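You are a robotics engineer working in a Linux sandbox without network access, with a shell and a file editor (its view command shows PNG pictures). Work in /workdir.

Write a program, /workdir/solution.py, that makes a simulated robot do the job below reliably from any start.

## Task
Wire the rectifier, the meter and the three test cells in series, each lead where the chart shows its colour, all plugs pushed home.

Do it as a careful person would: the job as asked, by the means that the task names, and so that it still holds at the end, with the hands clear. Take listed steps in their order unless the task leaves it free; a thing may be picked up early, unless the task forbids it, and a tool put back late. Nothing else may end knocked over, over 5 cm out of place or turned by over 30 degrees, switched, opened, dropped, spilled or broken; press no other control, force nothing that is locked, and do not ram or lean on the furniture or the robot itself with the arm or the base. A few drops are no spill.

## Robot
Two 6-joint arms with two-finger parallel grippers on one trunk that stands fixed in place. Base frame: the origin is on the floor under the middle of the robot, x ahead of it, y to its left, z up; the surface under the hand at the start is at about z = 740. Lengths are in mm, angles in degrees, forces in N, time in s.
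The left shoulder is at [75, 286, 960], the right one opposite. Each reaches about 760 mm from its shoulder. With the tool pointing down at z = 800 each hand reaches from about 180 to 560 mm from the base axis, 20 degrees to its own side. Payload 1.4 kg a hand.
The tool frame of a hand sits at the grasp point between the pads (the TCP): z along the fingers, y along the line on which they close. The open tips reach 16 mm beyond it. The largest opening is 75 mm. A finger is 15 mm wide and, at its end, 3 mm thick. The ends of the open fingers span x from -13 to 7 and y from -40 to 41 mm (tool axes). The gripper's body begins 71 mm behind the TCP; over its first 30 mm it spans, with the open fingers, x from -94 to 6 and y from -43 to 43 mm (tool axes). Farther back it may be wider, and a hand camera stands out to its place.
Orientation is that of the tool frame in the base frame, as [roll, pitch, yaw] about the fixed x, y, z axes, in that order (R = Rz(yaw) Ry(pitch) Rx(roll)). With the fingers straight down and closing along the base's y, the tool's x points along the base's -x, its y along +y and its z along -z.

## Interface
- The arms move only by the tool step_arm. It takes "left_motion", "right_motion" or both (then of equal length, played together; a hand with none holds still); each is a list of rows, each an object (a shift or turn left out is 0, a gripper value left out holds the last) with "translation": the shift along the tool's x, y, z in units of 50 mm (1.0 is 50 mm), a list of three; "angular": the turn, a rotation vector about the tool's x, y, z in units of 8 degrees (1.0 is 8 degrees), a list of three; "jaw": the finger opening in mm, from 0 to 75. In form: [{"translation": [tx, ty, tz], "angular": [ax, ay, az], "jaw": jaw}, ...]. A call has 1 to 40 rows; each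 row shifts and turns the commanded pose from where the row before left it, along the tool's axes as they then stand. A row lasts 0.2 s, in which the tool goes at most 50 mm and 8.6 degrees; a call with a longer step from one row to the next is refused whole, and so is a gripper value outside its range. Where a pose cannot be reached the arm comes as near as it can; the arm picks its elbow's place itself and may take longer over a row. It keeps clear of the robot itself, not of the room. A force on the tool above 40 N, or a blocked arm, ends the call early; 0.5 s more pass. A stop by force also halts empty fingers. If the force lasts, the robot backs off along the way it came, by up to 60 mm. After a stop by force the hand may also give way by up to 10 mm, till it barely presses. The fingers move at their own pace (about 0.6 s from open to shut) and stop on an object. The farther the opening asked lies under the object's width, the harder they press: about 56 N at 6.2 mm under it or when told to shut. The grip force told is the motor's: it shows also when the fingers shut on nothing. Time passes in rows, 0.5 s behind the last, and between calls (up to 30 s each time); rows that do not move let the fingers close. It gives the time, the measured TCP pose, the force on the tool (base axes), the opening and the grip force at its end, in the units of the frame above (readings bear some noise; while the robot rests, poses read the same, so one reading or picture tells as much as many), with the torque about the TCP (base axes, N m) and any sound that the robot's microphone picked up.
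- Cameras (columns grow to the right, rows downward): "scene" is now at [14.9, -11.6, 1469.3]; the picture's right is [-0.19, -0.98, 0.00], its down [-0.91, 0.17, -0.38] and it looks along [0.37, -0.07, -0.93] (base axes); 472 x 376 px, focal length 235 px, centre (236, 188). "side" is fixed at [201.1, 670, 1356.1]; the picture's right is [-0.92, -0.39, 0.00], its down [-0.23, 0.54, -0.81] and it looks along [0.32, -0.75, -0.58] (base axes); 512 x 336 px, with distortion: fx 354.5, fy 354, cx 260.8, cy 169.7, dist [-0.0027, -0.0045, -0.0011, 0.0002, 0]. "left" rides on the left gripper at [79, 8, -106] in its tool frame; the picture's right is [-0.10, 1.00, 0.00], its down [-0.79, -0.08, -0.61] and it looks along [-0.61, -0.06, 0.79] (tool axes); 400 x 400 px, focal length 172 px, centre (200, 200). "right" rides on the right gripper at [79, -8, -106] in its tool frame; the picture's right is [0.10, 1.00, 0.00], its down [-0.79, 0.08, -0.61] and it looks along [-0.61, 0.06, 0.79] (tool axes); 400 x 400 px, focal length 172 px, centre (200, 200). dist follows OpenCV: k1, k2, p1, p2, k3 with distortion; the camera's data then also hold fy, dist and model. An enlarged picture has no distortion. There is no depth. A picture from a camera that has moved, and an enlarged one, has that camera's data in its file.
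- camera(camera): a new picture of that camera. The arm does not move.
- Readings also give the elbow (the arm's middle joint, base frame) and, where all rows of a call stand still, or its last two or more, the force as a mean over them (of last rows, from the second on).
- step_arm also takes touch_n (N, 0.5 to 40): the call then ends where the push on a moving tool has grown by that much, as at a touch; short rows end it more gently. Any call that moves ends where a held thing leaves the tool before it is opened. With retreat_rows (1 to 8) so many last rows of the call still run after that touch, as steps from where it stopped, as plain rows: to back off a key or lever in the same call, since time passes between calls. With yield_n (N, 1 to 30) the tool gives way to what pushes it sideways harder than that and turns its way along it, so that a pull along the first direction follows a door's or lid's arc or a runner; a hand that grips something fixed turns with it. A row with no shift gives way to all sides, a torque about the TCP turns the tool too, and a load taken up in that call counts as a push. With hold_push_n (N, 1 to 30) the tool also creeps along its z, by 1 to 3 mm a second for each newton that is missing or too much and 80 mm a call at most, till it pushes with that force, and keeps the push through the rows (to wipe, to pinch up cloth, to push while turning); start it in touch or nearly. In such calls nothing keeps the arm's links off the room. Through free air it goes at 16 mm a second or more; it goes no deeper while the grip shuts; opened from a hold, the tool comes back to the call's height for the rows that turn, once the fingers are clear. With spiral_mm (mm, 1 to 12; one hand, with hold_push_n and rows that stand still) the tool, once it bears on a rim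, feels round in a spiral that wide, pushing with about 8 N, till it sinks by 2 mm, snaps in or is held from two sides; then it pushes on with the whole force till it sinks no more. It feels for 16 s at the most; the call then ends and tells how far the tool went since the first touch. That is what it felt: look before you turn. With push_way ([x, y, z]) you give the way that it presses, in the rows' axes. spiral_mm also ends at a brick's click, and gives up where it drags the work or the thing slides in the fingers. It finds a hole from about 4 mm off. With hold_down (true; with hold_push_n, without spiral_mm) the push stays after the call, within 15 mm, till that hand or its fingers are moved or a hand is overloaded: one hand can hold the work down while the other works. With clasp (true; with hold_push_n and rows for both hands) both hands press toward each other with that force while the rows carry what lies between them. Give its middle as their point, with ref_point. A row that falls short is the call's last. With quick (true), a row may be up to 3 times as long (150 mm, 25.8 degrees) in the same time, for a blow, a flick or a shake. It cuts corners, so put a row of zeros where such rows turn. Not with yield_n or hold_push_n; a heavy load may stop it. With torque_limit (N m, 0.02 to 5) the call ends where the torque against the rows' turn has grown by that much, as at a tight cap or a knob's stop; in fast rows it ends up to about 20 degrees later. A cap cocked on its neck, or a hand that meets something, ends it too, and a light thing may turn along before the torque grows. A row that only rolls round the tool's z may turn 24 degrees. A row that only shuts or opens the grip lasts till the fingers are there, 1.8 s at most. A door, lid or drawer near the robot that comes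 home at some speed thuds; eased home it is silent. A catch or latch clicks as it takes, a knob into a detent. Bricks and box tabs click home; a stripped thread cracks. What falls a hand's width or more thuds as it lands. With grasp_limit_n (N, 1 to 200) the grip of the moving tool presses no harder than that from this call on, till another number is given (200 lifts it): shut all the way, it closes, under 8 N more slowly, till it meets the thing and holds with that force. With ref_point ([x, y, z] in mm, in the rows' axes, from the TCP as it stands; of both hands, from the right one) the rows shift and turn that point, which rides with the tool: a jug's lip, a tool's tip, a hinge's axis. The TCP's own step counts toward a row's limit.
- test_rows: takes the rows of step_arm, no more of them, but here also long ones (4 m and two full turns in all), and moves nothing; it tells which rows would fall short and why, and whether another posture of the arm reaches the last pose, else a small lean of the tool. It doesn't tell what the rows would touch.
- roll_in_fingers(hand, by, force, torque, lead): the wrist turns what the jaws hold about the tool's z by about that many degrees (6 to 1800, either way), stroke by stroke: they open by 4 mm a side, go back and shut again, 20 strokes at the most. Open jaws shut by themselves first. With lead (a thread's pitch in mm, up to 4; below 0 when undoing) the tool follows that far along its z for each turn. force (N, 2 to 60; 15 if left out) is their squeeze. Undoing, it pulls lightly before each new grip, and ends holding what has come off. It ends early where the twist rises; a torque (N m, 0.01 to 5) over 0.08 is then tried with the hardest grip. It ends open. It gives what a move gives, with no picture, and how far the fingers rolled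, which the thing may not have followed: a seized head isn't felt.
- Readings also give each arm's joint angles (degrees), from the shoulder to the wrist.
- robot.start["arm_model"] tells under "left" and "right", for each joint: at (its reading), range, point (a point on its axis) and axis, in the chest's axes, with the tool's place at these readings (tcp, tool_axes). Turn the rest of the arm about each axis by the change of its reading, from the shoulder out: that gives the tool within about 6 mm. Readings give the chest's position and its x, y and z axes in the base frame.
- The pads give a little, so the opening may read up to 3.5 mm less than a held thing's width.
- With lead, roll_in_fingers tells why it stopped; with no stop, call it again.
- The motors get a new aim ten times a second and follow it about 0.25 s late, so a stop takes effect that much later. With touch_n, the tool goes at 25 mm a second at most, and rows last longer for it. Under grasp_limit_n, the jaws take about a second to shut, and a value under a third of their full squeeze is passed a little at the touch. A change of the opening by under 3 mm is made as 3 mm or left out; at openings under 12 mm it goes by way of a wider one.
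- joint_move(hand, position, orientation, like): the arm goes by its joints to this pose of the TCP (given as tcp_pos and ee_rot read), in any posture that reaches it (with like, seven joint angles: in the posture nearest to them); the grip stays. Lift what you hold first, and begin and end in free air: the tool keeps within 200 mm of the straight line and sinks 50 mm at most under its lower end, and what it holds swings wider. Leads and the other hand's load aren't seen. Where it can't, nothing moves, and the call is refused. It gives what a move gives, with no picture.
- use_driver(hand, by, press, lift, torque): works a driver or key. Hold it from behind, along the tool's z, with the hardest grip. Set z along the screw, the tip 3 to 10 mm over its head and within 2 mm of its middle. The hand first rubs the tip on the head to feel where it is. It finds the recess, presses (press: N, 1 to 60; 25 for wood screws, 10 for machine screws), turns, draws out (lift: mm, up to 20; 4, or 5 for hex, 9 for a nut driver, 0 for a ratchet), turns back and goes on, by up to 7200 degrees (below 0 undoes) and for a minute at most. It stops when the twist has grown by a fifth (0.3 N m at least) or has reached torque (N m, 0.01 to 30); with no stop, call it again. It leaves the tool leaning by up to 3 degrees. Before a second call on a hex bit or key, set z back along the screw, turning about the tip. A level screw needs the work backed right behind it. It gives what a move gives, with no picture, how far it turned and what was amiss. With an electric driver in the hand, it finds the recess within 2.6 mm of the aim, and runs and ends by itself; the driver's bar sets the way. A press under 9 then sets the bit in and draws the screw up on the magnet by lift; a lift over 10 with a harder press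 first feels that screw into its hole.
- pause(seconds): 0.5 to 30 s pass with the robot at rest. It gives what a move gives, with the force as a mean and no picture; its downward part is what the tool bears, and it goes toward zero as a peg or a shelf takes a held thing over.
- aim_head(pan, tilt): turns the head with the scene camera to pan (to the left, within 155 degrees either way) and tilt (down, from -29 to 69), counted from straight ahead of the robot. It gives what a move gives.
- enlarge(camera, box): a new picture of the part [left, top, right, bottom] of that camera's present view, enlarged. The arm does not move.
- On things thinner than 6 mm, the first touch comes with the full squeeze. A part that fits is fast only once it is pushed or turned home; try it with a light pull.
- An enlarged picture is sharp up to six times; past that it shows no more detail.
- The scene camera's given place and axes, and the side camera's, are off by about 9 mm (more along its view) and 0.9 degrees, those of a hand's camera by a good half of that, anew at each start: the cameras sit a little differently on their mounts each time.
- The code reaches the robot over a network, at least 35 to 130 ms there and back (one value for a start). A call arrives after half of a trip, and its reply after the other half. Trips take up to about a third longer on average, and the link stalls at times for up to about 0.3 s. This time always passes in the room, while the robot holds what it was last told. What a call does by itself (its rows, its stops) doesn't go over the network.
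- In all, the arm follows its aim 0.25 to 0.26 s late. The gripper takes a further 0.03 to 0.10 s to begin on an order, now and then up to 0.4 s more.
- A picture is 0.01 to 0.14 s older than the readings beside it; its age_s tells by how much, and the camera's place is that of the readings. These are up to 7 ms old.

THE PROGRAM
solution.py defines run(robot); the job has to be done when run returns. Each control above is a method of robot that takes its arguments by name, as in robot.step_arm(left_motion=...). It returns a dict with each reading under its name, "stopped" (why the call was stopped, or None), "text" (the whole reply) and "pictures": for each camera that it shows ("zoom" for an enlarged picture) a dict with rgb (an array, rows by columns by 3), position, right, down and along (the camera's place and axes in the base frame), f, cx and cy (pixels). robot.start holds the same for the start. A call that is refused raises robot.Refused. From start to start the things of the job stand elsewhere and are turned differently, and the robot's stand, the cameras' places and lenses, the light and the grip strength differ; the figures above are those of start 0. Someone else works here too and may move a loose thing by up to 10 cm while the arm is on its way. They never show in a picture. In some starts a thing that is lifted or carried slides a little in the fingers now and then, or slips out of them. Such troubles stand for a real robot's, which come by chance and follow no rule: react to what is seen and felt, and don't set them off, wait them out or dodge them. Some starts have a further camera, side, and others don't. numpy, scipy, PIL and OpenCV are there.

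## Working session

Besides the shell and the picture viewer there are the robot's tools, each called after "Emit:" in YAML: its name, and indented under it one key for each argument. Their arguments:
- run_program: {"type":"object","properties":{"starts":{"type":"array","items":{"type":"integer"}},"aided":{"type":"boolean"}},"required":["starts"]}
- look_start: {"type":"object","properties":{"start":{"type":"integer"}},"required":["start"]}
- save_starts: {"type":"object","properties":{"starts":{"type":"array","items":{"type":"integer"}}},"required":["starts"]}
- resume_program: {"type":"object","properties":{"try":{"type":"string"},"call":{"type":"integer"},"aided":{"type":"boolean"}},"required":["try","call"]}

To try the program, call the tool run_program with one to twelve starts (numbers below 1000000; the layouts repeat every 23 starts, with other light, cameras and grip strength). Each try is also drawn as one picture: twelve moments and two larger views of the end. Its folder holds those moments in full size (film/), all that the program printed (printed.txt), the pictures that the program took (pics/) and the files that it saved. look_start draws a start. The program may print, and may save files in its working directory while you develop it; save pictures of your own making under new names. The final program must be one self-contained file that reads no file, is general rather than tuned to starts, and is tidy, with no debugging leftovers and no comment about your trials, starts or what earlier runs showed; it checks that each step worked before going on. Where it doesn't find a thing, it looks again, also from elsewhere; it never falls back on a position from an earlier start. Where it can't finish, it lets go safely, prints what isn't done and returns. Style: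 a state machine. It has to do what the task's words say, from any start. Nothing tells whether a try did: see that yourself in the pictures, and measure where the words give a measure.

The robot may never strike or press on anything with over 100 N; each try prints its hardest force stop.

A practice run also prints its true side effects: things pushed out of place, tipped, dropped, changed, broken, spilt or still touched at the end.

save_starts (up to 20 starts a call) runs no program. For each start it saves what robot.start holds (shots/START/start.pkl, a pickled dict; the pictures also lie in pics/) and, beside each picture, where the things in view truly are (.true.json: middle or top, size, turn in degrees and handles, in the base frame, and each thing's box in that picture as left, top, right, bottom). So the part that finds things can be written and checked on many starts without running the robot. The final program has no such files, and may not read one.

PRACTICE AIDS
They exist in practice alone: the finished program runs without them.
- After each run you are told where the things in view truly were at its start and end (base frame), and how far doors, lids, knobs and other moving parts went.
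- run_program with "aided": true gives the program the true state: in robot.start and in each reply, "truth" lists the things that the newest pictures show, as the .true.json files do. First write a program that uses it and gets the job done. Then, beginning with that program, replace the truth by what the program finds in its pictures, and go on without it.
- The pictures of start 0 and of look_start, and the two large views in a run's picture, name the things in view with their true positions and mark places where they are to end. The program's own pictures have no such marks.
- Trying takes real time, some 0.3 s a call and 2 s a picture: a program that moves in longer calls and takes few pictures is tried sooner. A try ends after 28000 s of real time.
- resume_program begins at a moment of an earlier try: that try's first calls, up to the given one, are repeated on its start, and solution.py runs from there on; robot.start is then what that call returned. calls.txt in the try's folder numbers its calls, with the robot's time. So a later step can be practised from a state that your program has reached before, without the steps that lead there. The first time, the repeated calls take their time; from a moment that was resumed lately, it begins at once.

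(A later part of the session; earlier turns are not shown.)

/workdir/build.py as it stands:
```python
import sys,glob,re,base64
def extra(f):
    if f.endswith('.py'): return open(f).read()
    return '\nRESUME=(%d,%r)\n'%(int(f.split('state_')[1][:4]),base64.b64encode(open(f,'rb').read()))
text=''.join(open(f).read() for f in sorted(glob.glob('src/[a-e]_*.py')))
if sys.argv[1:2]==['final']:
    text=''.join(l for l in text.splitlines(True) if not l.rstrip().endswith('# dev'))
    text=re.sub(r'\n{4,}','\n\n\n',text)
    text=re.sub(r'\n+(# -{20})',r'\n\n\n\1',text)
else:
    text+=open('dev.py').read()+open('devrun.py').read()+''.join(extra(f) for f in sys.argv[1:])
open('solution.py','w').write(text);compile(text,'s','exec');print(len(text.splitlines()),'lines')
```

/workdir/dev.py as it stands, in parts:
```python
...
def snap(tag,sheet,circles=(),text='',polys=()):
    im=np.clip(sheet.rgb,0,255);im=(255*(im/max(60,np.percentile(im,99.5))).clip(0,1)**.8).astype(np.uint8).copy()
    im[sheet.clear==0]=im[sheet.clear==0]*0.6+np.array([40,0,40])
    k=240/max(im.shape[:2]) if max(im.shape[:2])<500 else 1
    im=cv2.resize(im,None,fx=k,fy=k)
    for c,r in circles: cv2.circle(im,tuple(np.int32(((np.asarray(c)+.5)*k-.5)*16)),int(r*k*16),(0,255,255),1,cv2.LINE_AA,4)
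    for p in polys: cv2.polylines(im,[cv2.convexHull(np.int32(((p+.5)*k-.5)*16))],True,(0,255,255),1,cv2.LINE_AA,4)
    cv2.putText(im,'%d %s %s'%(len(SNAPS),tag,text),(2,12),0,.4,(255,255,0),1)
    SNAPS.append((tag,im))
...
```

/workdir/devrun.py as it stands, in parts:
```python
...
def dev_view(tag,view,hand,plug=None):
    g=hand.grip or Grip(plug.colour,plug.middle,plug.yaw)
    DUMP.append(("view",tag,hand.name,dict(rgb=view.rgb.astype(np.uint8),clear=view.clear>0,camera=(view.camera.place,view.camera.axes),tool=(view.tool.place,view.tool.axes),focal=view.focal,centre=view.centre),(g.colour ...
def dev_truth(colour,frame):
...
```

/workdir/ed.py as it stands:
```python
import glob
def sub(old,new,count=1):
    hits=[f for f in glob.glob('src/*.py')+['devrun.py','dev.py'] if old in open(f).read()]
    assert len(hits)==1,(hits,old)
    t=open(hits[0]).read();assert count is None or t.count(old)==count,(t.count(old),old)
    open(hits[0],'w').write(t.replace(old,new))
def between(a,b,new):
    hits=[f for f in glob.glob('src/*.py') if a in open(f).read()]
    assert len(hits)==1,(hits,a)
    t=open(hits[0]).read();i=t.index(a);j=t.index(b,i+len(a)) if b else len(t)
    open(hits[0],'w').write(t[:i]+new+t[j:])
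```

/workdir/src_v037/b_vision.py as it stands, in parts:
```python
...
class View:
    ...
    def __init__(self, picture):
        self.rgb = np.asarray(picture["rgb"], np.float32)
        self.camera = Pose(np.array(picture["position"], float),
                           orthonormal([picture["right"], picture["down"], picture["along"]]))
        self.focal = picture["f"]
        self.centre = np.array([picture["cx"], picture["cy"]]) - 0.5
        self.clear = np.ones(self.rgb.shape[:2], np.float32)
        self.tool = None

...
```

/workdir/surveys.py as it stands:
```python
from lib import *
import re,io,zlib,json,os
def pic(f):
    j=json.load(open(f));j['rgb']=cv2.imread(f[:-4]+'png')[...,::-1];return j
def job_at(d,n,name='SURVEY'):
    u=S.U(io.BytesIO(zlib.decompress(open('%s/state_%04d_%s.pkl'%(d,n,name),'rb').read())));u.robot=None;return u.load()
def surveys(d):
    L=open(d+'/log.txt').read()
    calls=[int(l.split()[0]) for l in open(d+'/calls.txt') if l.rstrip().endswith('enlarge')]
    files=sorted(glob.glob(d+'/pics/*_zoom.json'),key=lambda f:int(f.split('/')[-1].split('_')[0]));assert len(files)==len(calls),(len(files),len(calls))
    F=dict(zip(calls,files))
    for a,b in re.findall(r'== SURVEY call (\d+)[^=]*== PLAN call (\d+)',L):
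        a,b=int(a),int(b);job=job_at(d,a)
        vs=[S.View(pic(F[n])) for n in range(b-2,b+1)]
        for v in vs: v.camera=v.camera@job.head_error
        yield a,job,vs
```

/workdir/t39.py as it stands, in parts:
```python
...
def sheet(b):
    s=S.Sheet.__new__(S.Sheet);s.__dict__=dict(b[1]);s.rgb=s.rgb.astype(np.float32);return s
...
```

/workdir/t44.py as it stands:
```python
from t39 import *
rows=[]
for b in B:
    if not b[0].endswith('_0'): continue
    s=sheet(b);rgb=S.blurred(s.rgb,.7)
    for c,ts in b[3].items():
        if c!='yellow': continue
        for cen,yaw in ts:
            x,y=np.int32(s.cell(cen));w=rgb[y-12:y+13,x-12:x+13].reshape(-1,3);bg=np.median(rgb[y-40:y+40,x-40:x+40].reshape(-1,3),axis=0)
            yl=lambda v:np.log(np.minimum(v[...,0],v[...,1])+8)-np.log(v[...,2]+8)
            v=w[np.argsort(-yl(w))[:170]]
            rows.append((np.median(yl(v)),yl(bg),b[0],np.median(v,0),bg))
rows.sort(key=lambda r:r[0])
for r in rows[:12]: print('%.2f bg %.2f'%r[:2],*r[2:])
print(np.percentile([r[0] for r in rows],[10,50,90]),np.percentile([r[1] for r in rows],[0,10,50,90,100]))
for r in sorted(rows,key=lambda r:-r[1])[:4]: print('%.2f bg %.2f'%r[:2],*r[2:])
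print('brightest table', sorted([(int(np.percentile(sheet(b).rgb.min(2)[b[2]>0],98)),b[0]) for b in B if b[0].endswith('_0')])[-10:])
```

View /workdir/v/a.png

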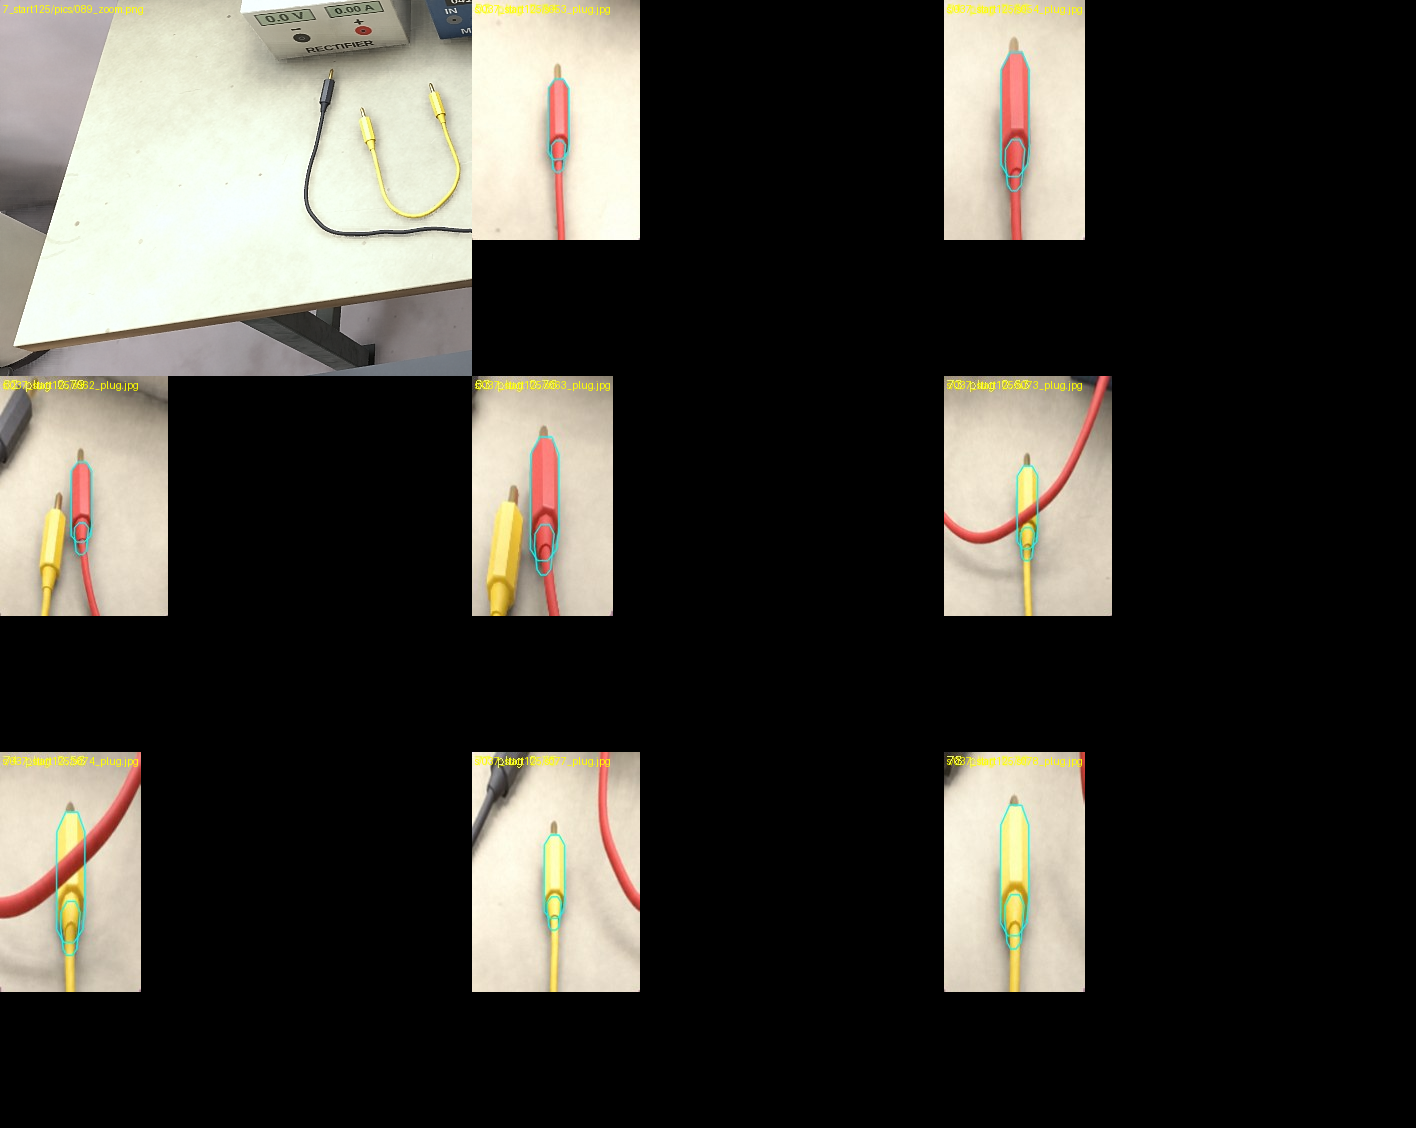

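```bash
cd /workdir && python3 t40.py red,yellow,green,blue,black | cut -c1-230 && cat > p21.py <<'EOF'
from ed import *
sub('''        self.rgb = np.asarray(picture["rgb"], np.float32)
''','''        rgb = np.asarray(picture["rgb"], np.float32)
        self.rgb = rgb + np.maximum(rgb - 170, 0) ** 2 / 60  # the camera flattens highlights, and their colours
''')
sub('rgb=view.rgb.astype(np.uint8)','rgb=view.rgb.astype(np.float16)')
sub('im=np.clip(sheet.rgb,0,255);','im=np.clip(sheet.rgb,0,400);')
EOF
python3 p21.py && python3 build.py && python3 t38.py && python3 t40.py red,yellow,green,blue,black | cut -c1-230; python3 t44.py | tail -12 | head -11
```

```text
 | red | 56 | worst margins | start126_0 0.67/0.00 | start131_0 0.74/0.00 | start125_0 0.78/0.00 | start67_0 0.78/0.00 | start96_0 0.79/0.00 | start47_0 0.79/0.00 | start81_0 0.80/0.00 | start72_0 0.80/0.00 | start95_0 0.80/0.00
 | yellow | 56 | worst margins | start125_0 0.00/0.00 | start96_0 0.34/0.00 | start94_0 0.50/0.00 | start131_0 0.58/0.00 | start81_0 0.68/0.00 | start44_0 0.71/0.00 | start85_0 0.73/0.00 | start74_0 0.73/0.00 | start78_0 0.75/0.00
 | green | 56 | worst margins | start139_0 0.62/0.00 | start130_0 0.71/0.00 | start84_0 0.72/0.00 | start93_0 0.74/0.00 | start116_0 0.74/0.00 | start70_0 0.74/0.00 | start124_0 0.75/0.00 | start67_0 0.75/0.00 | start41_0 0.75/0.0
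 | blue | 56 | worst margins | start139_0 0.78/0.00 | start84_0 0.79/0.00 | start86_0 0.80/0.00 | start47_0 0.80/0.00 | start43_0 0.81/0.00 | start70_0 0.81/0.00 | start45_0 0.81/0.00 | start127_0 0.81/0.00 | start78_0 0.81/0.00
 | black | 92 | worst margins | start42_0 0.87/0.64 | start88_0 0.88/0.65 | start129_0 0.88/0.65 | start65_0 0.84/0.60 | start42_6 0.86/0.62 | start116_0 0.88/0.61 | start97_0 0.87/0.58 | start42_3 0.87/0.58 | start131_0 0.85/0.55
1723 lines
94
 | red | 56 | worst margins | start126_0 0.67/0.00 | start131_0 0.74/0.00 | start72_0 0.80/0.00 | start128_0 0.80/0.00 | start95_0 0.80/0.00 | start75_0 0.80/0.00 | start85_0 0.81/0.00 | start47_0 0.81/0.00 | start88_0 0.81/0.00
 | yellow | 56 | worst margins | start131_0 0.60/0.00 | start85_0 0.73/0.00 | start97_0 0.76/0.00 | start50_0 0.77/0.00 | start128_0 0.77/0.00 | start126_0 0.78/0.00 | start124_0 0.78/0.00 | start139_0 0.79/0.00 | start72_0 0.79/0
 | green | 56 | worst margins | start139_0 0.62/0.00 | start130_0 0.71/0.00 | start84_0 0.72/0.00 | start93_0 0.74/0.00 | start116_0 0.74/0.00 | start70_0 0.74/0.00 | start124_0 0.75/0.00 | start67_0 0.75/0.00 | start41_0 0.75/0.0
 | blue | 56 | worst margins | start139_0 0.78/0.00 | start84_0 0.79/0.00 | start86_0 0.80/0.00 | start47_0 0.80/0.00 | start43_0 0.81/0.00 | start70_0 0.81/0.00 | start45_0 0.81/0.00 | start127_0 0.81/0.00 | start78_0 0.81/0.00
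 | black | 92 | worst margins | start90_0 0.87/0.68 | start74_3 0.83/0.63 | start94_0 0.85/0.65 | start42_0 0.87/0.64 | start125_6 0.87/0.63 | start88_0 0.88/0.65 | start129_0 0.88/0.65 | start125_0 0.87/0.63 | start65_0 0.84/0.60
0.86 bg 0.10 024_start50_0 [122.9   91.29  28.64] [110.96  98.37  88.71]
0.86 bg 0.20 029_start84_0 [120.48  88.32  32.2 ] [95.67 81.18 65.36]
0.88 bg 0.13 024_start42_0 [120.87  94.75  32.05] [105.31  96.66  83.81]
0.88 bg 0.17 028_start65_0 [153.38 117.18  37.19] [116.58 102.92  85.98]
0.89 bg 0.20 037_start125_0 [325.74 308.8  123.18] [279.42 283.68 227.93]
0.90 bg 0.11 028_start63_0 [142.22 117.51  42.45] [102.15  97.03  85.81]
[0.9  1.02 1.14] [0.08 0.1  0.15 0.21 0.27]
1.13 bg 0.27 037_start139_0 [162.96 112.47  28.27] [118.93  94.73  70.11]
1.14 bg 0.24 024_start39_0 [131.93 102.89  24.9 ] [107.96  98.47  75.76]
1.11 bg 0.24 037_start127_0 [337.44 231.7   64.8 ] [272.6  220.38 171.7 ]
1.11 bg 0.23 028_start70_0 [131.13 100.82  24.9 ] [103.46  92.91  71.91]
```

```bash
cd /workdir; ls; wc -l src/*.py
```

```text
base.py
benches.pkl
build.py
dev.py
devrun.py
ed.py
final_a.py
kin.py
labelled.pkl
lg.sh
lib.py
lint.py
mont.py
off.py
p1.py
p10.py
p11.py
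p12.py
p13.py
p14.py
p15.py
p16.py
p17.py
p18.py
p19.py
p2.py
p20.py
p21.py
p3.py
p4.py
p5.py
p6.py
p7.py
p8.py
p9.py
pics
reach.py
runs
shots
show12.py
show12b.py
solution.py
src
src_final_a
src_v021
src_v022
src_v022b
src_v024
src_v028
src_v031
src_v037
start0
surveys.py
t1.py
t10.py
t11.py
t12.py
t13.py
t14.py
t15.py
t16.py
t17.py
t18.py
t19.py
t2.py
t20.py
t21.py
t22.py
t23.py
t24.py
t25.py
t26.py
t27.py
t28.py
t29.py
t3.py
t30.py
t31.py
t32.py
t33.py
t34.py
t35.py
t36.py
t37.py
t38.py
t39.py
t4.py
t40.py
t41.py
t42.py
t43.py
t44.py
t5.py
t6.py
t7.py
t8.py
t9.py
v
x_a.py
x_b.py
x_c.py
x_d.py
x_e.py
x_fault.py
x_fric.py
x_meas.py
x_push.py
  184 src/a_geometry.py
  380 src/b_vision.py
  251 src/c_motion.py
  330 src/d_plan.py
  497 src/e_job.py
 1642 total
```

```bash
cd /workdir; cat src/a_geometry.py; cat build.py
```

```text
"""Wires the rectifier, the meter and the three test cells in series, as the chart shows.

The head camera finds the sockets, reads the chart and surveys the leads. The hand cameras guide
each grasp and steer each pin into its hole. A plug counts as home once it has snapped in and is
seen in its socket. Lengths are in mm, angles in degrees and forces in N unless noted.
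"""
import itertools
from contextlib import suppress
from dataclasses import dataclass, replace
from enum import Enum, auto

import cv2
import numpy as np
from scipy.optimize import least_squares, linear_sum_assignment
from scipy.spatial import ConvexHull
from scipy.spatial.transform import Rotation

UP = np.array([0.0, 0.0, 1.0])
TABLE_Z = 740.0

# The sockets, from left to right: their names, the colour of their discs, their spacing.
SOCKET_NAMES = ("rectifier -", "rectifier +", "meter IN", "meter OUT", "cell A +", "cell A -",
                "cell B +", "cell B -", "cell C +", "cell C -")
SOCKET_DISCS = ("black", "red", "grey", "grey", "red", "black", "red", "black", "red", "black")
SOCKET_SPACING = np.array([0.0, 70, 175, 235, 345, 405, 485, 545, 625, 685])
ROW_MIDDLE = SOCKET_SPACING[-1] / 2
SOCKET_Z = TABLE_Z + 40
DISC_RADIUS = 9.0
HOLE_RADIUS = 2.2

# A plug, measured back from the tip of its pin, and a short lead's U.
COLOURS = ("red", "yellow", "green", "blue", "black")
BODY_FRONT, BODY_REAR, SLEEVE_END = 16.0, 46.0, 56.0
BODY_MIDDLE = (BODY_FRONT + BODY_REAR) / 2
BODY_RADIUS = 5.9
LYING_HEIGHT = 5.5
PINCH = 33.0  # where it is gripped
HOME_DEPTH = 16.0
LEAD_WIDTH = 82.0
LEAST_SCORE = 0.33

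# One finger's outline as the hand camera sees it: tool x, distance from the pad's plane, tool z.
FINGER = np.array([[-35, 0.3, -30], [-12.8, 0, 9.5], [-5.2, 0, 16], [6, 0, 16.3], [6, 3.1, 16.3],
                   [6, 7.2, -8.4], [6, 18.1, -35]])
HAND_LENS = (172.0, np.array([400.0, 400.0]))  # focal length and picture size, in pixels


class Trouble(Exception):
    """A step did not work out."""


# ---------------------------------------------------------------------------------- geometry

def bearing(yaw):
    """The level unit vector at this angle from the base's x."""
    return np.array([np.cos(np.radians(yaw)), np.sin(np.radians(yaw)), 0.0])


def wrapped(angle):
    return (angle + 180.0) % 360.0 - 180.0


def unit(vectors):
    return vectors / np.linalg.norm(vectors, axis=-1, keepdims=True)


def orthonormal(columns):
    u, _, v = np.linalg.svd(np.array(columns, float).T)
    return u @ v


def tool_axes(yaw, tilt):
    """The tool's axes with the fingers pointing down and leaning by tilt toward yaw."""
    return Rotation.from_euler("ZY", [yaw, -tilt], degrees=True).as_matrix() @ np.diag([-1.0, 1, -1])


@dataclass
class Pose:
    place: np.ndarray
    axes: np.ndarray

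    def world(self, points):
        return self.place + np.asarray(points, float) @ self.axes.T

    def local(self, points):
        return (np.asarray(points, float) - self.place) @ self.axes

    def __matmul__(self, inner):
        return Pose(self.world(inner.place), self.axes @ inner.axes)

    def inverse(self):
        return Pose(-self.place @ self.axes, self.axes.T)

    def shifted(self, by):
        return Pose(self.place + by, self.axes)

    def raised_to(self, z):
        return self.shifted(max(0.0, z - self.place[2]) * UP)

    def turn_to(self, other):
        """The rotation vector (radians, own axes) that leads to the other pose."""
        return Rotation.from_matrix(self.axes.T @ other.axes).as_rotvec()

    @property
    def tilt(self):
        return np.degrees(np.arctan2(-self.axes[2, 0], -self.axes[2, 2]))


@dataclass
class Row:
    """The line of sockets: its left end, the way into the holes, and how it seems to slope."""
    start: np.ndarray
    yaw: float
    slope: float = 0.0

    @property
    def inward(self):
        return bearing(self.yaw)

    @property
    def rightward(self):
        return bearing(self.yaw - 90)

    def point(self, along, depth=0.0, z=None):
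        """The point so far to the right of the first socket and so far behind the panels."""
        point = self.start + along * (self.rightward + self.slope * UP) + depth * self.inward
        return point if z is None else np.array([point[0], point[1], z])

    def measure(self, points):
        """The reverse of point: (along, depth)."""
        offset = np.asarray(points, float) - self.start
        return offset @ self.rightward, offset @ self.inward

    def holes(self):
        return np.array([self.point(along) for along in SOCKET_SPACING])

    def frame(self):
        rightward = unit(self.rightward + self.slope * UP)
        return Pose(self.point(ROW_MIDDLE), np.c_[rightward, self.inward, np.cross(rightward, self.inward)])


@dataclass
class Plug:
    """A plug that lies level."""
    colour: str
    middle: np.ndarray
    yaw: float
    score: float = 0.0

    def point(self, behind_tip):
        return self.middle + (BODY_MIDDLE - behind_tip) * bearing(self.yaw)

    @property
    def frame(self):
        """The plug's own axes (forward, left, up), placed at the tip."""
        return Pose(self.point(0), np.c_[bearing(self.yaw), bearing(self.yaw + 90), UP])

    def overlaps(self, other):
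        forward, left, _ = (other.middle - self.middle) @ self.frame.axes
        return abs(forward) < 26 and abs(left) < 9


@dataclass
class Grip:
    """How a plug sits in a hand: its tip in tool axes, and the tool tilt at which it is level."""
    colour: str
    tip: np.ndarray
    tilt: float

    @property
    def frame(self):
        """The plug's own axes (forward, left, up) in the tool's, placed at the tip."""
        return Pose(self.tip, tool_axes(0, self.tilt).T)


def plug_rings():
    """Points round a plug in its own axes: of the eight-sided body, the sleeve and the cord's end."""
    def ring(behind_tip, radius):
        angles = np.radians(22.5 + 45 * np.arange(8))
        return np.c_[np.full(8, -behind_tip), radius * np.cos(angles), radius * np.sin(angles)]
    return (np.vstack([ring(BODY_FRONT, BODY_RADIUS), ring(BODY_REAR, BODY_RADIUS)]),
            np.vstack([ring(BODY_REAR, 4.1), ring(SLEEVE_END, 3.0)]),
            np.vstack([ring(SLEEVE_END, 3.7), ring(SLEEVE_END + 6, 4.6)]))

import sys,glob,re,base64
def extra(f):
    if f.endswith('.py'): return open(f).read()
    return '\nRESUME=(%d,%r)\n'%(int(f.split('state_')[1][:4]),base64.b64encode(open(f,'rb').read()))
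text=''.join(open(f).read() for f in sorted(glob.glob('src/[a-e]_*.py')))
if sys.argv[1:2]==['final']:
    text=''.join(l for l in text.splitlines(True) if not l.rstrip().endswith('# dev'))
    text=re.sub(r'\n{4,}','\n\n\n',text)
    text=re.sub(r'\n+(# -{20})',r'\n\n\n\1',text)
else:
    text+=open('dev.py').read()+open('devrun.py').read()+''.join(extra(f) for f in sys.argv[1:])
open('solution.py','w').write(text);compile(text,'s','exec');print(len(text.splitlines()),'lines')
```

```bash
cd /workdir; cat src/b_vision.py
```

```text
# ---------------------------------------------------------------------------------- pictures

class View:
    """A picture, the camera that took it, and which of its pixels are not hidden by the hand."""

    def __init__(self, picture):
        rgb = np.asarray(picture["rgb"], np.float32)
        self.rgb = rgb + np.maximum(rgb - 170, 0) ** 2 / 60  # the camera flattens highlights, and their colours
        self.camera = Pose(np.array(picture["position"], float),
                           orthonormal([picture["right"], picture["down"], picture["along"]]))
        self.focal = picture["f"]
        self.centre = np.array([picture["cx"], picture["cy"]]) - 0.5
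        self.clear = np.ones(self.rgb.shape[:2], np.float32)
        self.tool = None

    @property
    def lens(self):
        return self.focal, np.array(self.rgb.shape[1::-1], float)

    def pixel(self, points):
        local = self.camera.local(points)
        return local[..., :2] / np.maximum(local[..., 2:], 1.0) * self.focal + self.centre

    def hide(self, outline, margin):
        """Marks a polygon, widened by so many pixels, as hidden."""
        corners = [np.int32(np.round(outline))]
        cv2.fillPoly(self.clear, corners, 0)
        cv2.polylines(self.clear, corners, True, 0, max(1, int(round(2 * margin))))


def zoom_box(camera, lens, points):
    """The part of a camera's picture, of the picture's own shape, that holds these points."""
    focal, size = lens
    local = camera.local(points)
    pixels = np.clip(local[:, :2] / np.maximum(local[:, 2:], 1.0) * focal + size / 2, 0, size)
    half = size / 2 * np.clip((np.ptp(pixels, axis=0) / size).max(), 1 / 6, 1)
    middle = np.clip((pixels.min(axis=0) + pixels.max(axis=0)) / 2, half, size - half)
    return [int(round(edge)) for edge in (*(middle - half), *(middle + half))]


class Sheet:
    """A flat piece of the world, redrawn true to scale from pictures of one camera."""

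    def __init__(self, views, middle, across, down, size, step):
        self.eye, self.step = views[0].camera.place, step
        self.middle, self.span = np.asarray(middle, float), np.array([across, down])
        half = np.ceil(np.asarray(size) / 2 / step).astype(int)
        self.centre = half.astype(float)
        self.places = self.place(np.stack(np.meshgrid(np.arange(2 * half[0] + 1), np.arange(2 * half[1] + 1)), -1))
        self.rgb = np.zeros(self.places.shape, np.float32)
        self.clear = np.zeros(self.places.shape[:2], np.float32)
        for view in views:
            where = view.pixel(self.places).astype(np.float32)
            rgb = cv2.remap(view.rgb, where, None, cv2.INTER_LINEAR, borderMode=cv2.BORDER_REPLICATE)
            clear = cv2.remap(view.clear, where, None, cv2.INTER_LINEAR) > 0.99
            both = clear & (self.clear > 0)
            if both.sum() > 200:
                rgb *= np.median((self.rgb[both] + 4) / (rgb[both] + 4), axis=0)
            fresh = self.clear == 0
            self.rgb[fresh], self.clear[fresh] = rgb[fresh], clear[fresh]

    def place(self, cells):
        return self.middle + (np.asarray(cells) - self.centre) @ self.span * self.step

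    def cell(self, points):
        """Where on the sheet the camera sees these points."""
        normal = np.cross(*self.span)
        rays = np.asarray(points, float) - self.eye
        met = self.eye + rays * ((self.middle - self.eye) @ normal / (rays @ normal))[..., None]
        return (met - self.middle) @ self.span.T / self.step + self.centre


def blurred(image, sigma):
    return cv2.GaussianBlur(image, (0, 0), sigma)


def disc(radius):
    size = 2 * int(round(radius)) + 1
    return cv2.getStructuringElement(cv2.MORPH_ELLIPSE, (size, size))


def tint(rgb, colour):
    """Rises by about one from the surroundings to a thing of this colour."""
    red, green, blue = np.moveaxis(np.log(rgb + 8), -1, 0)
    if colour == "grey":
        return (red - blue) / 0.6
    if colour == "black":
        brightest = np.maximum(np.maximum(red, green), blue)
        vividness = brightest - np.minimum(np.minimum(red, green), blue)
        return -brightest / 0.6 - 3 * np.clip(vividness - 0.5, 0, 0.5)
    excess = {"red": lambda: red - green - 0.40,
              "yellow": lambda: np.minimum(red, green) - blue - 0.34,
              "green": lambda: np.minimum(green - red, 2 * (green - blue)) - 0.20,
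              "blue": lambda: blue - np.maximum(red, green) - 0.10}[colour]()
    return np.clip(excess / 0.45, 0, 1)


def stain(sheet, colour):
    """Between 0 and 1: how much each cell looks like a plug or cord of this colour."""
    rgb = blurred(sheet.rgb, 0.7)
    if colour != "black":
        return tint(rgb, colour) * sheet.clear
    light = np.log(rgb + 8)
    coolness = light[..., 2] - light[..., 0]  # a sheen makes black as light as the table, but not as warm
    light = light.max(axis=2) - 1.2 * np.clip(coolness - np.median(coolness), 0, 0.3)
    darkness = cv2.morphologyEx(light, cv2.MORPH_BLACKHAT, disc(14 / sheet.step))
    vivid = sum(tint(rgb, other) for other in COLOURS if other != colour)
    return np.clip((darkness - 0.3) / 0.4 - 3 * vivid, 0, 1) * sheet.clear


def edges(sheet, colour, sigma):
    """The slopes (across, down) toward this colour, of about unit size at any clear edge."""
    cells = sigma / sheet.step
    image = blurred(tint(blurred(sheet.rgb, 0.7), colour), cells)
    slopes = np.stack(np.gradient(image)[::-1]) * (cells / 0.4)
    clear = cv2.erode(sheet.clear, disc(cells))
    return (slopes / np.sqrt((slopes ** 2).sum(0) + 0.4 ** 2) * clear).astype(np.float32)


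def ring_contrast(image, clear, inner, outer, scale, spokes=24):
    """For each cell as a middle: how much the inner circle exceeds the outer, and the share seen."""
    total, seen = np.zeros_like(image), np.zeros_like(image)
    both = np.dstack([image, clear])
    for angle in np.arange(spokes) * 2 * np.pi / spokes:
        near, far = (cv2.warpAffine(both, np.array([[1, 0, -r * np.cos(angle)], [0, 1, -r * np.sin(angle)]]),
                                    image.shape[::-1]) for r in (inner, outer))
        visible = near[..., 1] * far[..., 1]
        step = near[..., 0] - far[..., 0]
        total += visible * step / (np.abs(step) + scale)
        seen += visible
    return total / spokes, seen / spokes


def disc_scores(sheet, colour, blur):
    """How well a socket's disc of this colour fits round each cell, and the share of its rim seen."""
    image = blurred(tint(sheet.rgb, colour), blur / sheet.step)
    return ring_contrast(image, sheet.clear, (DISC_RADIUS - 1.3 * blur) / sheet.step,
                         (DISC_RADIUS + 1.3 * blur) / sheet.step, 0.3, 24 if blur > 0.6 else 48)


def peak(image, around=None, reach=0):
    """The highest value (within reach of a cell, if given) and where it lies, between the cells."""
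    low = np.zeros(2, int)
    if around is not None:
        low = np.clip(np.round(around - reach).astype(int), 0, np.array(image.shape[::-1]) - 1)
        image = image[low[1]:low[1] + int(2 * reach) + 1, low[0]:low[0] + int(2 * reach) + 1]
    row, column = np.unravel_index(np.argmax(image), image.shape)
    cell = np.array([column, row], float)
    for k, (line, at) in enumerate(((image[row], column), (image[:, column], row))):
        if 0 < at < len(line) - 1:
            bend = 2 * line[at] - line[at - 1] - line[at + 1]
            cell[k] += (line[at + 1] - line[at - 1]) / (2 * bend + 1e-9)
    return float(image[row, column]), cell + low


def match_row(scores, offsets, scales, slopes, bends, reach):
    """Slides a row of marks, each with its own scores, within reach of a sheet's middle.

    The row may be scaled, sloped and bent by perspective. Gives the best mean score and the cells.
    """
    pad = 2 * int(np.abs(offsets).max()) + max(reach)
    padded = [np.pad(cv2.dilate(score, disc(2)), pad) for score in scores]
    corner = np.array(scores[0].shape[::-1]) // 2 - reach
    best = (-np.inf, None)
    for scale, slope, bend in itertools.product(scales, slopes, bends):
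        corners = corner + np.round(np.outer(offsets * scale / (1 + bend * offsets), [1, slope])).astype(int)
        total = sum(score[y:y + 2 * reach[1], x:x + 2 * reach[0]] for score, (x, y) in zip(padded, corners + pad))
        if total.max() / len(scores) > best[0]:
            value, cell = peak(total)
            best = (value / len(scores), corners + cell)
    return best


# ---------------------------------------------------------------------------------- finding things

def sight_sockets(views, guess, sockets, depths, bends, reach):
    """Looks for these sockets near a guessed row. Gives those found and the rays to them."""
    spacing = SOCKET_SPACING[sockets]
    about = spacing.mean()
    size = (2.3 * np.abs(spacing - about).max() + 2 * reach[0], 2 * reach[1] + 60)
    best = (-np.inf,)
    for depth in depths:
        sheet = Sheet(views, guess.point(about, depth), guess.rightward, -UP, size, 1.0)
        by_colour = {colour: disc_scores(sheet, colour, 1.0)[0] for colour in set(SOCKET_DISCS)}
        scores = [np.maximum(by_colour[SOCKET_DISCS[k]] - 0.2, 0) for k in sockets]
        value, cells = match_row(scores, spacing - about, np.arange(0.91, 1.095, 0.015),
                                 np.arange(-0.135, 0.14, 0.015), bends, reach)
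        if value > best[0]:
            best = (value, sheet, scores, cells)
    _, sheet, scores, cells = best
    values, cells = (np.array(part) for part in zip(*(peak(score, cell, 6) for score, cell in zip(scores, cells))))
    found = values > 0.22
    snap("sockets", sheet, [(cell, 12) for cell in cells[found]], str(values))  # dev
    return np.array(sockets)[found], unit(sheet.place(cells[found]) - sheet.eye)


def find_row(views, guess):
    """The row of sockets as the head camera sees it, or None."""
    found, rays = sight_sockets(views, guess, np.arange(len(SOCKET_NAMES)), (-70, 0, 70), [0], (170, 80))
    if len(found) < 8:
        return None

    def misfit(x):
        offsets = Row(x[:3], x[3], x[4]).holes()[found] - views[0].camera.place
        return np.r_[np.cross(rays, offsets).ravel(), 0.03 * (x[3] - guess.yaw)]

    fit = least_squares(misfit, np.r_[guess.start, guess.yaw, 0.0], loss="soft_l1", f_scale=0.5)
    misses = np.linalg.norm(fit.fun[:-1].reshape(-1, 3), axis=1)
    log("row", found, fit.x, misses)  # dev
    return Row(fit.x[:3], fit.x[3], fit.x[4]) if (misses < 2.5).sum() >= 8 else None


def read_wiring(view, row):
    """Reads the chart behind the row: for each colour the two sockets it joins, or None."""
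    sheet = Sheet([view], row.point(ROW_MIDDLE, 190, TABLE_Z + 270), row.rightward, -UP, (760, 320), 1.2)
    light = blurred(np.log(sheet.rgb.max(axis=2) + 8), 0.7)
    inside = ring_contrast(light, sheet.clear, 2.0, 5.7, 0.15)[0]
    outside = -ring_contrast(light, sheet.clear, 5.7, 9.0, 0.15)[0]
    rings = np.maximum(np.minimum(inside, outside), 0)
    value, cells = match_row([rings] * len(SOCKET_NAMES), (SOCKET_SPACING - ROW_MIDDLE) / sheet.step,
                             np.arange(0.54, 0.76, 0.007), np.arange(-0.08, 0.085, 0.01), [0], (140, 130))
    paper = np.median(cv2.getRectSubPix(sheet.rgb, (200, 100), tuple(cells.mean(axis=0))), axis=(0, 1))
    fits = np.zeros((len(cells), len(COLOURS)))
    for k, cell in enumerate(cells):
        patch = cv2.getRectSubPix(sheet.rgb, (15, 9), tuple(cell + [0, 33 / sheet.step])).mean(axis=0)
        line = patch[np.argmin(patch.min(axis=1))] * 150 / paper
        fits[k, :-1] = [tint(line, colour) for colour in COLOURS[:-1]]
        fits[k, -1] = np.clip(2 - line.max() / 60, 0, 1) * (1 - fits[k].max())
    _, slots = linear_sum_assignment(np.repeat(fits, 2, axis=1), maximize=True)
    log("chart", value, fits[np.arange(len(cells)), slots // 2], np.sort(fits, 1)[:, -2].max(), slots // 2)  # dev
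    if value < 0.2 or fits[np.arange(len(cells)), slots // 2].min() < 0.3:
        return None
    return {colour: tuple(int(k) for k in np.flatnonzero(slots // 2 == n)) for n, colour in enumerate(COLOURS)}


def outline_scores(sheet, slopes, frame, reach):
    """How well the outline of a plug with these axes fits, for each shift on the sheet within reach."""
    shapes = [sheet.cell(frame.world(points)) for points in plug_rings()]
    low = np.floor(np.vstack(shapes).min(axis=0)).astype(int) - 3
    size = np.ceil(np.vstack(shapes).max(axis=0)).astype(int) + 4 - low
    plug, cord = np.zeros(size[::-1], np.uint8), np.zeros(size[::-1], np.uint8)
    for image, shape in zip((plug, plug, cord), shapes):
        hull = cv2.convexHull(np.int32(np.round((shape - low + 0.5) * 4 - 0.5)))
        fine = cv2.fillConvexPoly(np.zeros(4 * size[::-1], np.uint8), hull, 255)
        np.maximum(image, cv2.resize(fine, tuple(size), interpolation=cv2.INTER_AREA), out=image)
    normals = np.stack(np.gradient(plug.astype(np.float32))[::-1]) * (cord == 0)
    reach = np.round(np.asarray(reach) / sheet.step).astype(int)
    window = np.array([[1, 0, reach[0] - low[0]], [0, 1, reach[1] - low[1]]], float)
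    total = sum(cv2.matchTemplate(cv2.warpAffine(slope, window, tuple(size + 2 * reach)), normal, cv2.TM_CCORR)
                for slope, normal in zip(slopes, normals))
    shifts = np.stack(np.meshgrid(*(np.arange(-n, n + 1) * sheet.step for n in reach)), -1)
    return total / np.hypot(*normals).sum(), shifts


class PlugFinder:
    """Finds the plugs of one colour that lie in the plane of a level sheet."""

    def __init__(self, sheet, colour, sigma):
        self.sheet, self.colour = sheet, colour
        self.stain, self.slopes = stain(sheet, colour), edges(sheet, colour, sigma)

    def fit(self, guess, reach, turn, pull=0.0):
        """The plug that fits best within reach and turn of a guess; pull favours the guess."""
        sheet, best = self.sheet, replace(guess, score=-np.inf)
        for yaws in (np.arange(-turn, turn + 1, 6.0), np.arange(-3, 4, 1.5)):
            around = best
            for yaw in around.yaw + yaws:
                frame = replace(around, yaw=yaw).frame
                scores, shifts = outline_scores(sheet, self.slopes, frame, (reach, reach))
                away = np.linalg.norm(around.middle - guess.middle + shifts @ sheet.span, axis=-1)
                score, cell = peak(scores - pull * (away + abs(wrapped(yaw - guess.yaw))))
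                if score > best.score:
                    shift = shifts[0, 0] + cell * sheet.step
                    best = Plug(self.colour, around.middle + shift @ sheet.span, wrapped(yaw), score)
            reach = 3
        lines = best.frame.world([[[-behind, left, 0] for behind in range(19, 46, 4)] for left in range(-4, 5)])
        stripes = cv2.remap(self.stain, np.float32(sheet.cell(lines)), None, cv2.INTER_LINEAR).mean(axis=1)
        fill = min(stripes[:4].mean(), stripes[5:].mean())  # the top's sheen may blank the middle
        log("   fill", self.colour, best.middle, best.yaw, best.score, fill) if VERBOSE else 0  # dev
        return replace(best, score=best.score * min(1.0, fill / 0.55))

    def search(self, allowed):
        """All plugs that lie on the allowed cells, the surest first."""
        step = self.sheet.step
        filled = cv2.morphologyEx(self.stain, cv2.MORPH_CLOSE, disc(3 / step))
        bulk = blurred(cv2.erode(filled, disc(3 / step)), 5 / step) * allowed
        plugs = []
        for _ in range(12):
            value, cell = peak(bulk)
            if value < 0.03:
                break
            cv2.circle(bulk, tuple(np.int32(cell)), int(15 / step), 0, -1)
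            plugs.append(self.fit(Plug(self.colour, self.sheet.place(cell), 0.0), 14, 177))
        distinct = []
        for plug in sorted(plugs, key=lambda plug: -plug.score):
            on_allowed = cv2.getRectSubPix(allowed, (1, 1), tuple(self.sheet.cell(plug.middle)))[0, 0]
            if on_allowed and plug.score > LEAST_SCORE and not any(plug.overlaps(other) for other in distinct):
                distinct.append(plug)
        return distinct


def finger_outlines(opening, points=FINGER):
    return [(points + [0, opening / 2, 0]) * [1, side, 1] for side in (1, -1)]


def find_camera_shift(shots):
    """How far a hand camera sits from its given place (tool axes), from (view, opening) pairs."""
    counts = (8, 4, 4, 3, 12, 10)
    points = np.vstack([np.linspace(a, b, n + 2)[1:-1] for a, b, n in zip(FINGER, FINGER[1:], counts)])
    ahead = points + 0.1 * np.repeat(unit(np.diff(FINGER, axis=0)), counts, axis=0)
    best = np.zeros(3)
    for spacing, steps, width in ((2.0, 9, 1.6), (0.8, 3, 0.7), (0.3, 3, 0.4)):
        shifts = best + spacing * np.array(list(itertools.product(range(-steps, steps + 1), repeat=3)))
        scores = np.zeros(len(shifts))
        for view, opening in shots:
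            light = blurred(np.log(view.rgb.max(axis=2) + 8), 1.0)
            for side, here, there in zip((1, -1), finger_outlines(opening, points), finger_outlines(opening, ahead)):
                pixels = view.pixel(view.tool.world(here - shifts[:, None]))
                along = unit(view.pixel(view.tool.world(there - shifts[:, None])) - pixels)
                outward = along[..., ::-1] * [side, -side] * width * view.focal / 140
                outer, inner = (cv2.remap(light, np.float32(pixels + sign * outward), None, cv2.INTER_LINEAR,
                                          borderMode=cv2.BORDER_REPLICATE) for sign in (1, -1))
                scores += np.tanh((outer - inner) / 0.5).mean(axis=1) / (2 * len(shots))
        best = shifts[np.argmax(scores)]
    log("camera", best, scores.max())  # dev
    return best if scores.max() > 0.2 else None


def fit_grip(view, grip):
    """Refits a held plug by the rims of its body. Gives the grip and its score.

    The front's upper rim and the rear's lower one stand against other colours; the rear's upper
    rim shows only as a change of light.
    """
    behind = np.repeat([BODY_FRONT, BODY_REAR, BODY_REAR], [15, 10, 10])
    angles = np.radians(np.r_[np.linspace(40, 140, 15), np.linspace(205, 240, 5), np.linspace(300, 335, 5),
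                              np.linspace(45, 135, 10)])
    rims, inside = (np.c_[PINCH - behind, radius * np.cos(angles), radius * np.sin(angles)] for radius in (5.65, 5.0))
    pinch = Pose(grip.frame.world([-PINCH, 0, 0]), grip.frame.axes)
    inward = unit(view.pixel((view.tool @ pinch).world(inside)) - view.pixel((view.tool @ pinch).world(rims)))
    rgb = blurred(view.rgb, 1.0)
    paint, light = np.tanh(2 * tint(rgb, grip.colour)), np.log(rgb.max(axis=2) + 8)
    if grip.colour == "black":
        paint = tint(rgb, "black") - 2 * tint(rgb, "grey")
    best = np.zeros(4)  # shifts forward, to the left and up, and the pitch
    for blur, steps, counts in ((0.4, (4, 0.6, 0.4, 1.5), (1, 1, 11, 7)), (0.22, (1.0, 0.25, 0.2, 0.6), (4, 3, 6, 3))):
        sigma = blur * view.focal / 135
        slopes = np.gradient(blurred(np.dstack([paint, 2 * light]), sigma) * sigma / 0.4, axis=(1, 0))
        trials = best + steps * np.array(list(itertools.product(*(range(-n, n + 1) for n in counts))))
        turns = Rotation.from_euler("y", -trials[:, 3:], degrees=True).as_matrix()
        where = np.float32(view.pixel((view.tool @ pinch).world(rims @ turns.transpose(0, 2, 1) + trials[:, None, :3])))
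        rises = sum(cv2.remap(slope, where, None, cv2.INTER_LINEAR) * way[:, None]
                    for slope, way in zip(slopes, inward.T))
        contrast = np.c_[rises[:, :25, 0], np.abs(rises[:, 25:, 1])]
        weights = np.repeat([1.0, 1.0, 0.4], [15, 10, 10]) * view.clear[tuple(np.int32(where[len(where) // 2].T[::-1]))]
        scores = contrast / np.hypot(contrast, 0.4) @ weights / (weights.sum() + 1)
        chosen = np.argmax(scores - 0.015 * np.log1p((trials / [3.0, 1.0, 0.8, 2.5]) ** 2).sum(axis=1))
        best = trials[chosen]
    log("  grip fit", best, scores[chosen])  # dev
    FIT[:] = [best, where[chosen][weights > 0]]  # dev
    tip = best[:3] + turns[chosen] @ [PINCH, 0, 0]
    return Grip(grip.colour, pinch.world(tip), grip.tilt - best[3]), scores[chosen]


def find_hole(view, grip, guess, yaw, colour, reach):
    """Finds a socket's hole, seen past the held plug, within reach of a guess. None if it is hidden."""
    for points in plug_rings():
        pixels = view.pixel(view.tool.world(grip.frame.world(points)))
        view.hide(cv2.convexHull(np.float32(pixels))[:, 0], 0.5 * view.focal / 155)
    size = 2 * (reach + DISC_RADIUS + 2)
    sheet = Sheet([view], guess, bearing(yaw - 90), -UP, (size, size), 0.2)
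    rim, rim_seen = disc_scores(sheet, colour, 0.45)
    light = blurred(np.log(sheet.rgb.max(axis=2) + 8), 0.25 / sheet.step)
    hole, hole_seen = ring_contrast(-light, sheet.clear, (HOLE_RADIUS - 0.5) / sheet.step,
                                    (HOLE_RADIUS + 0.45) / sheet.step, 0.3)
    score, cell = peak(rim - 0.3 * rim_seen + 0.3 * (hole - 0.3 * hole_seen), sheet.centre, reach / sheet.step)
    snap("hole", sheet, [(cell, DISC_RADIUS / sheet.step), (cell, HOLE_RADIUS / sheet.step), (sheet.cell(view.tool.world(grip.tip)), 2)], "%.3f" % score)  # dev
    return sheet.place(cell) if score > 0.03 else None
```

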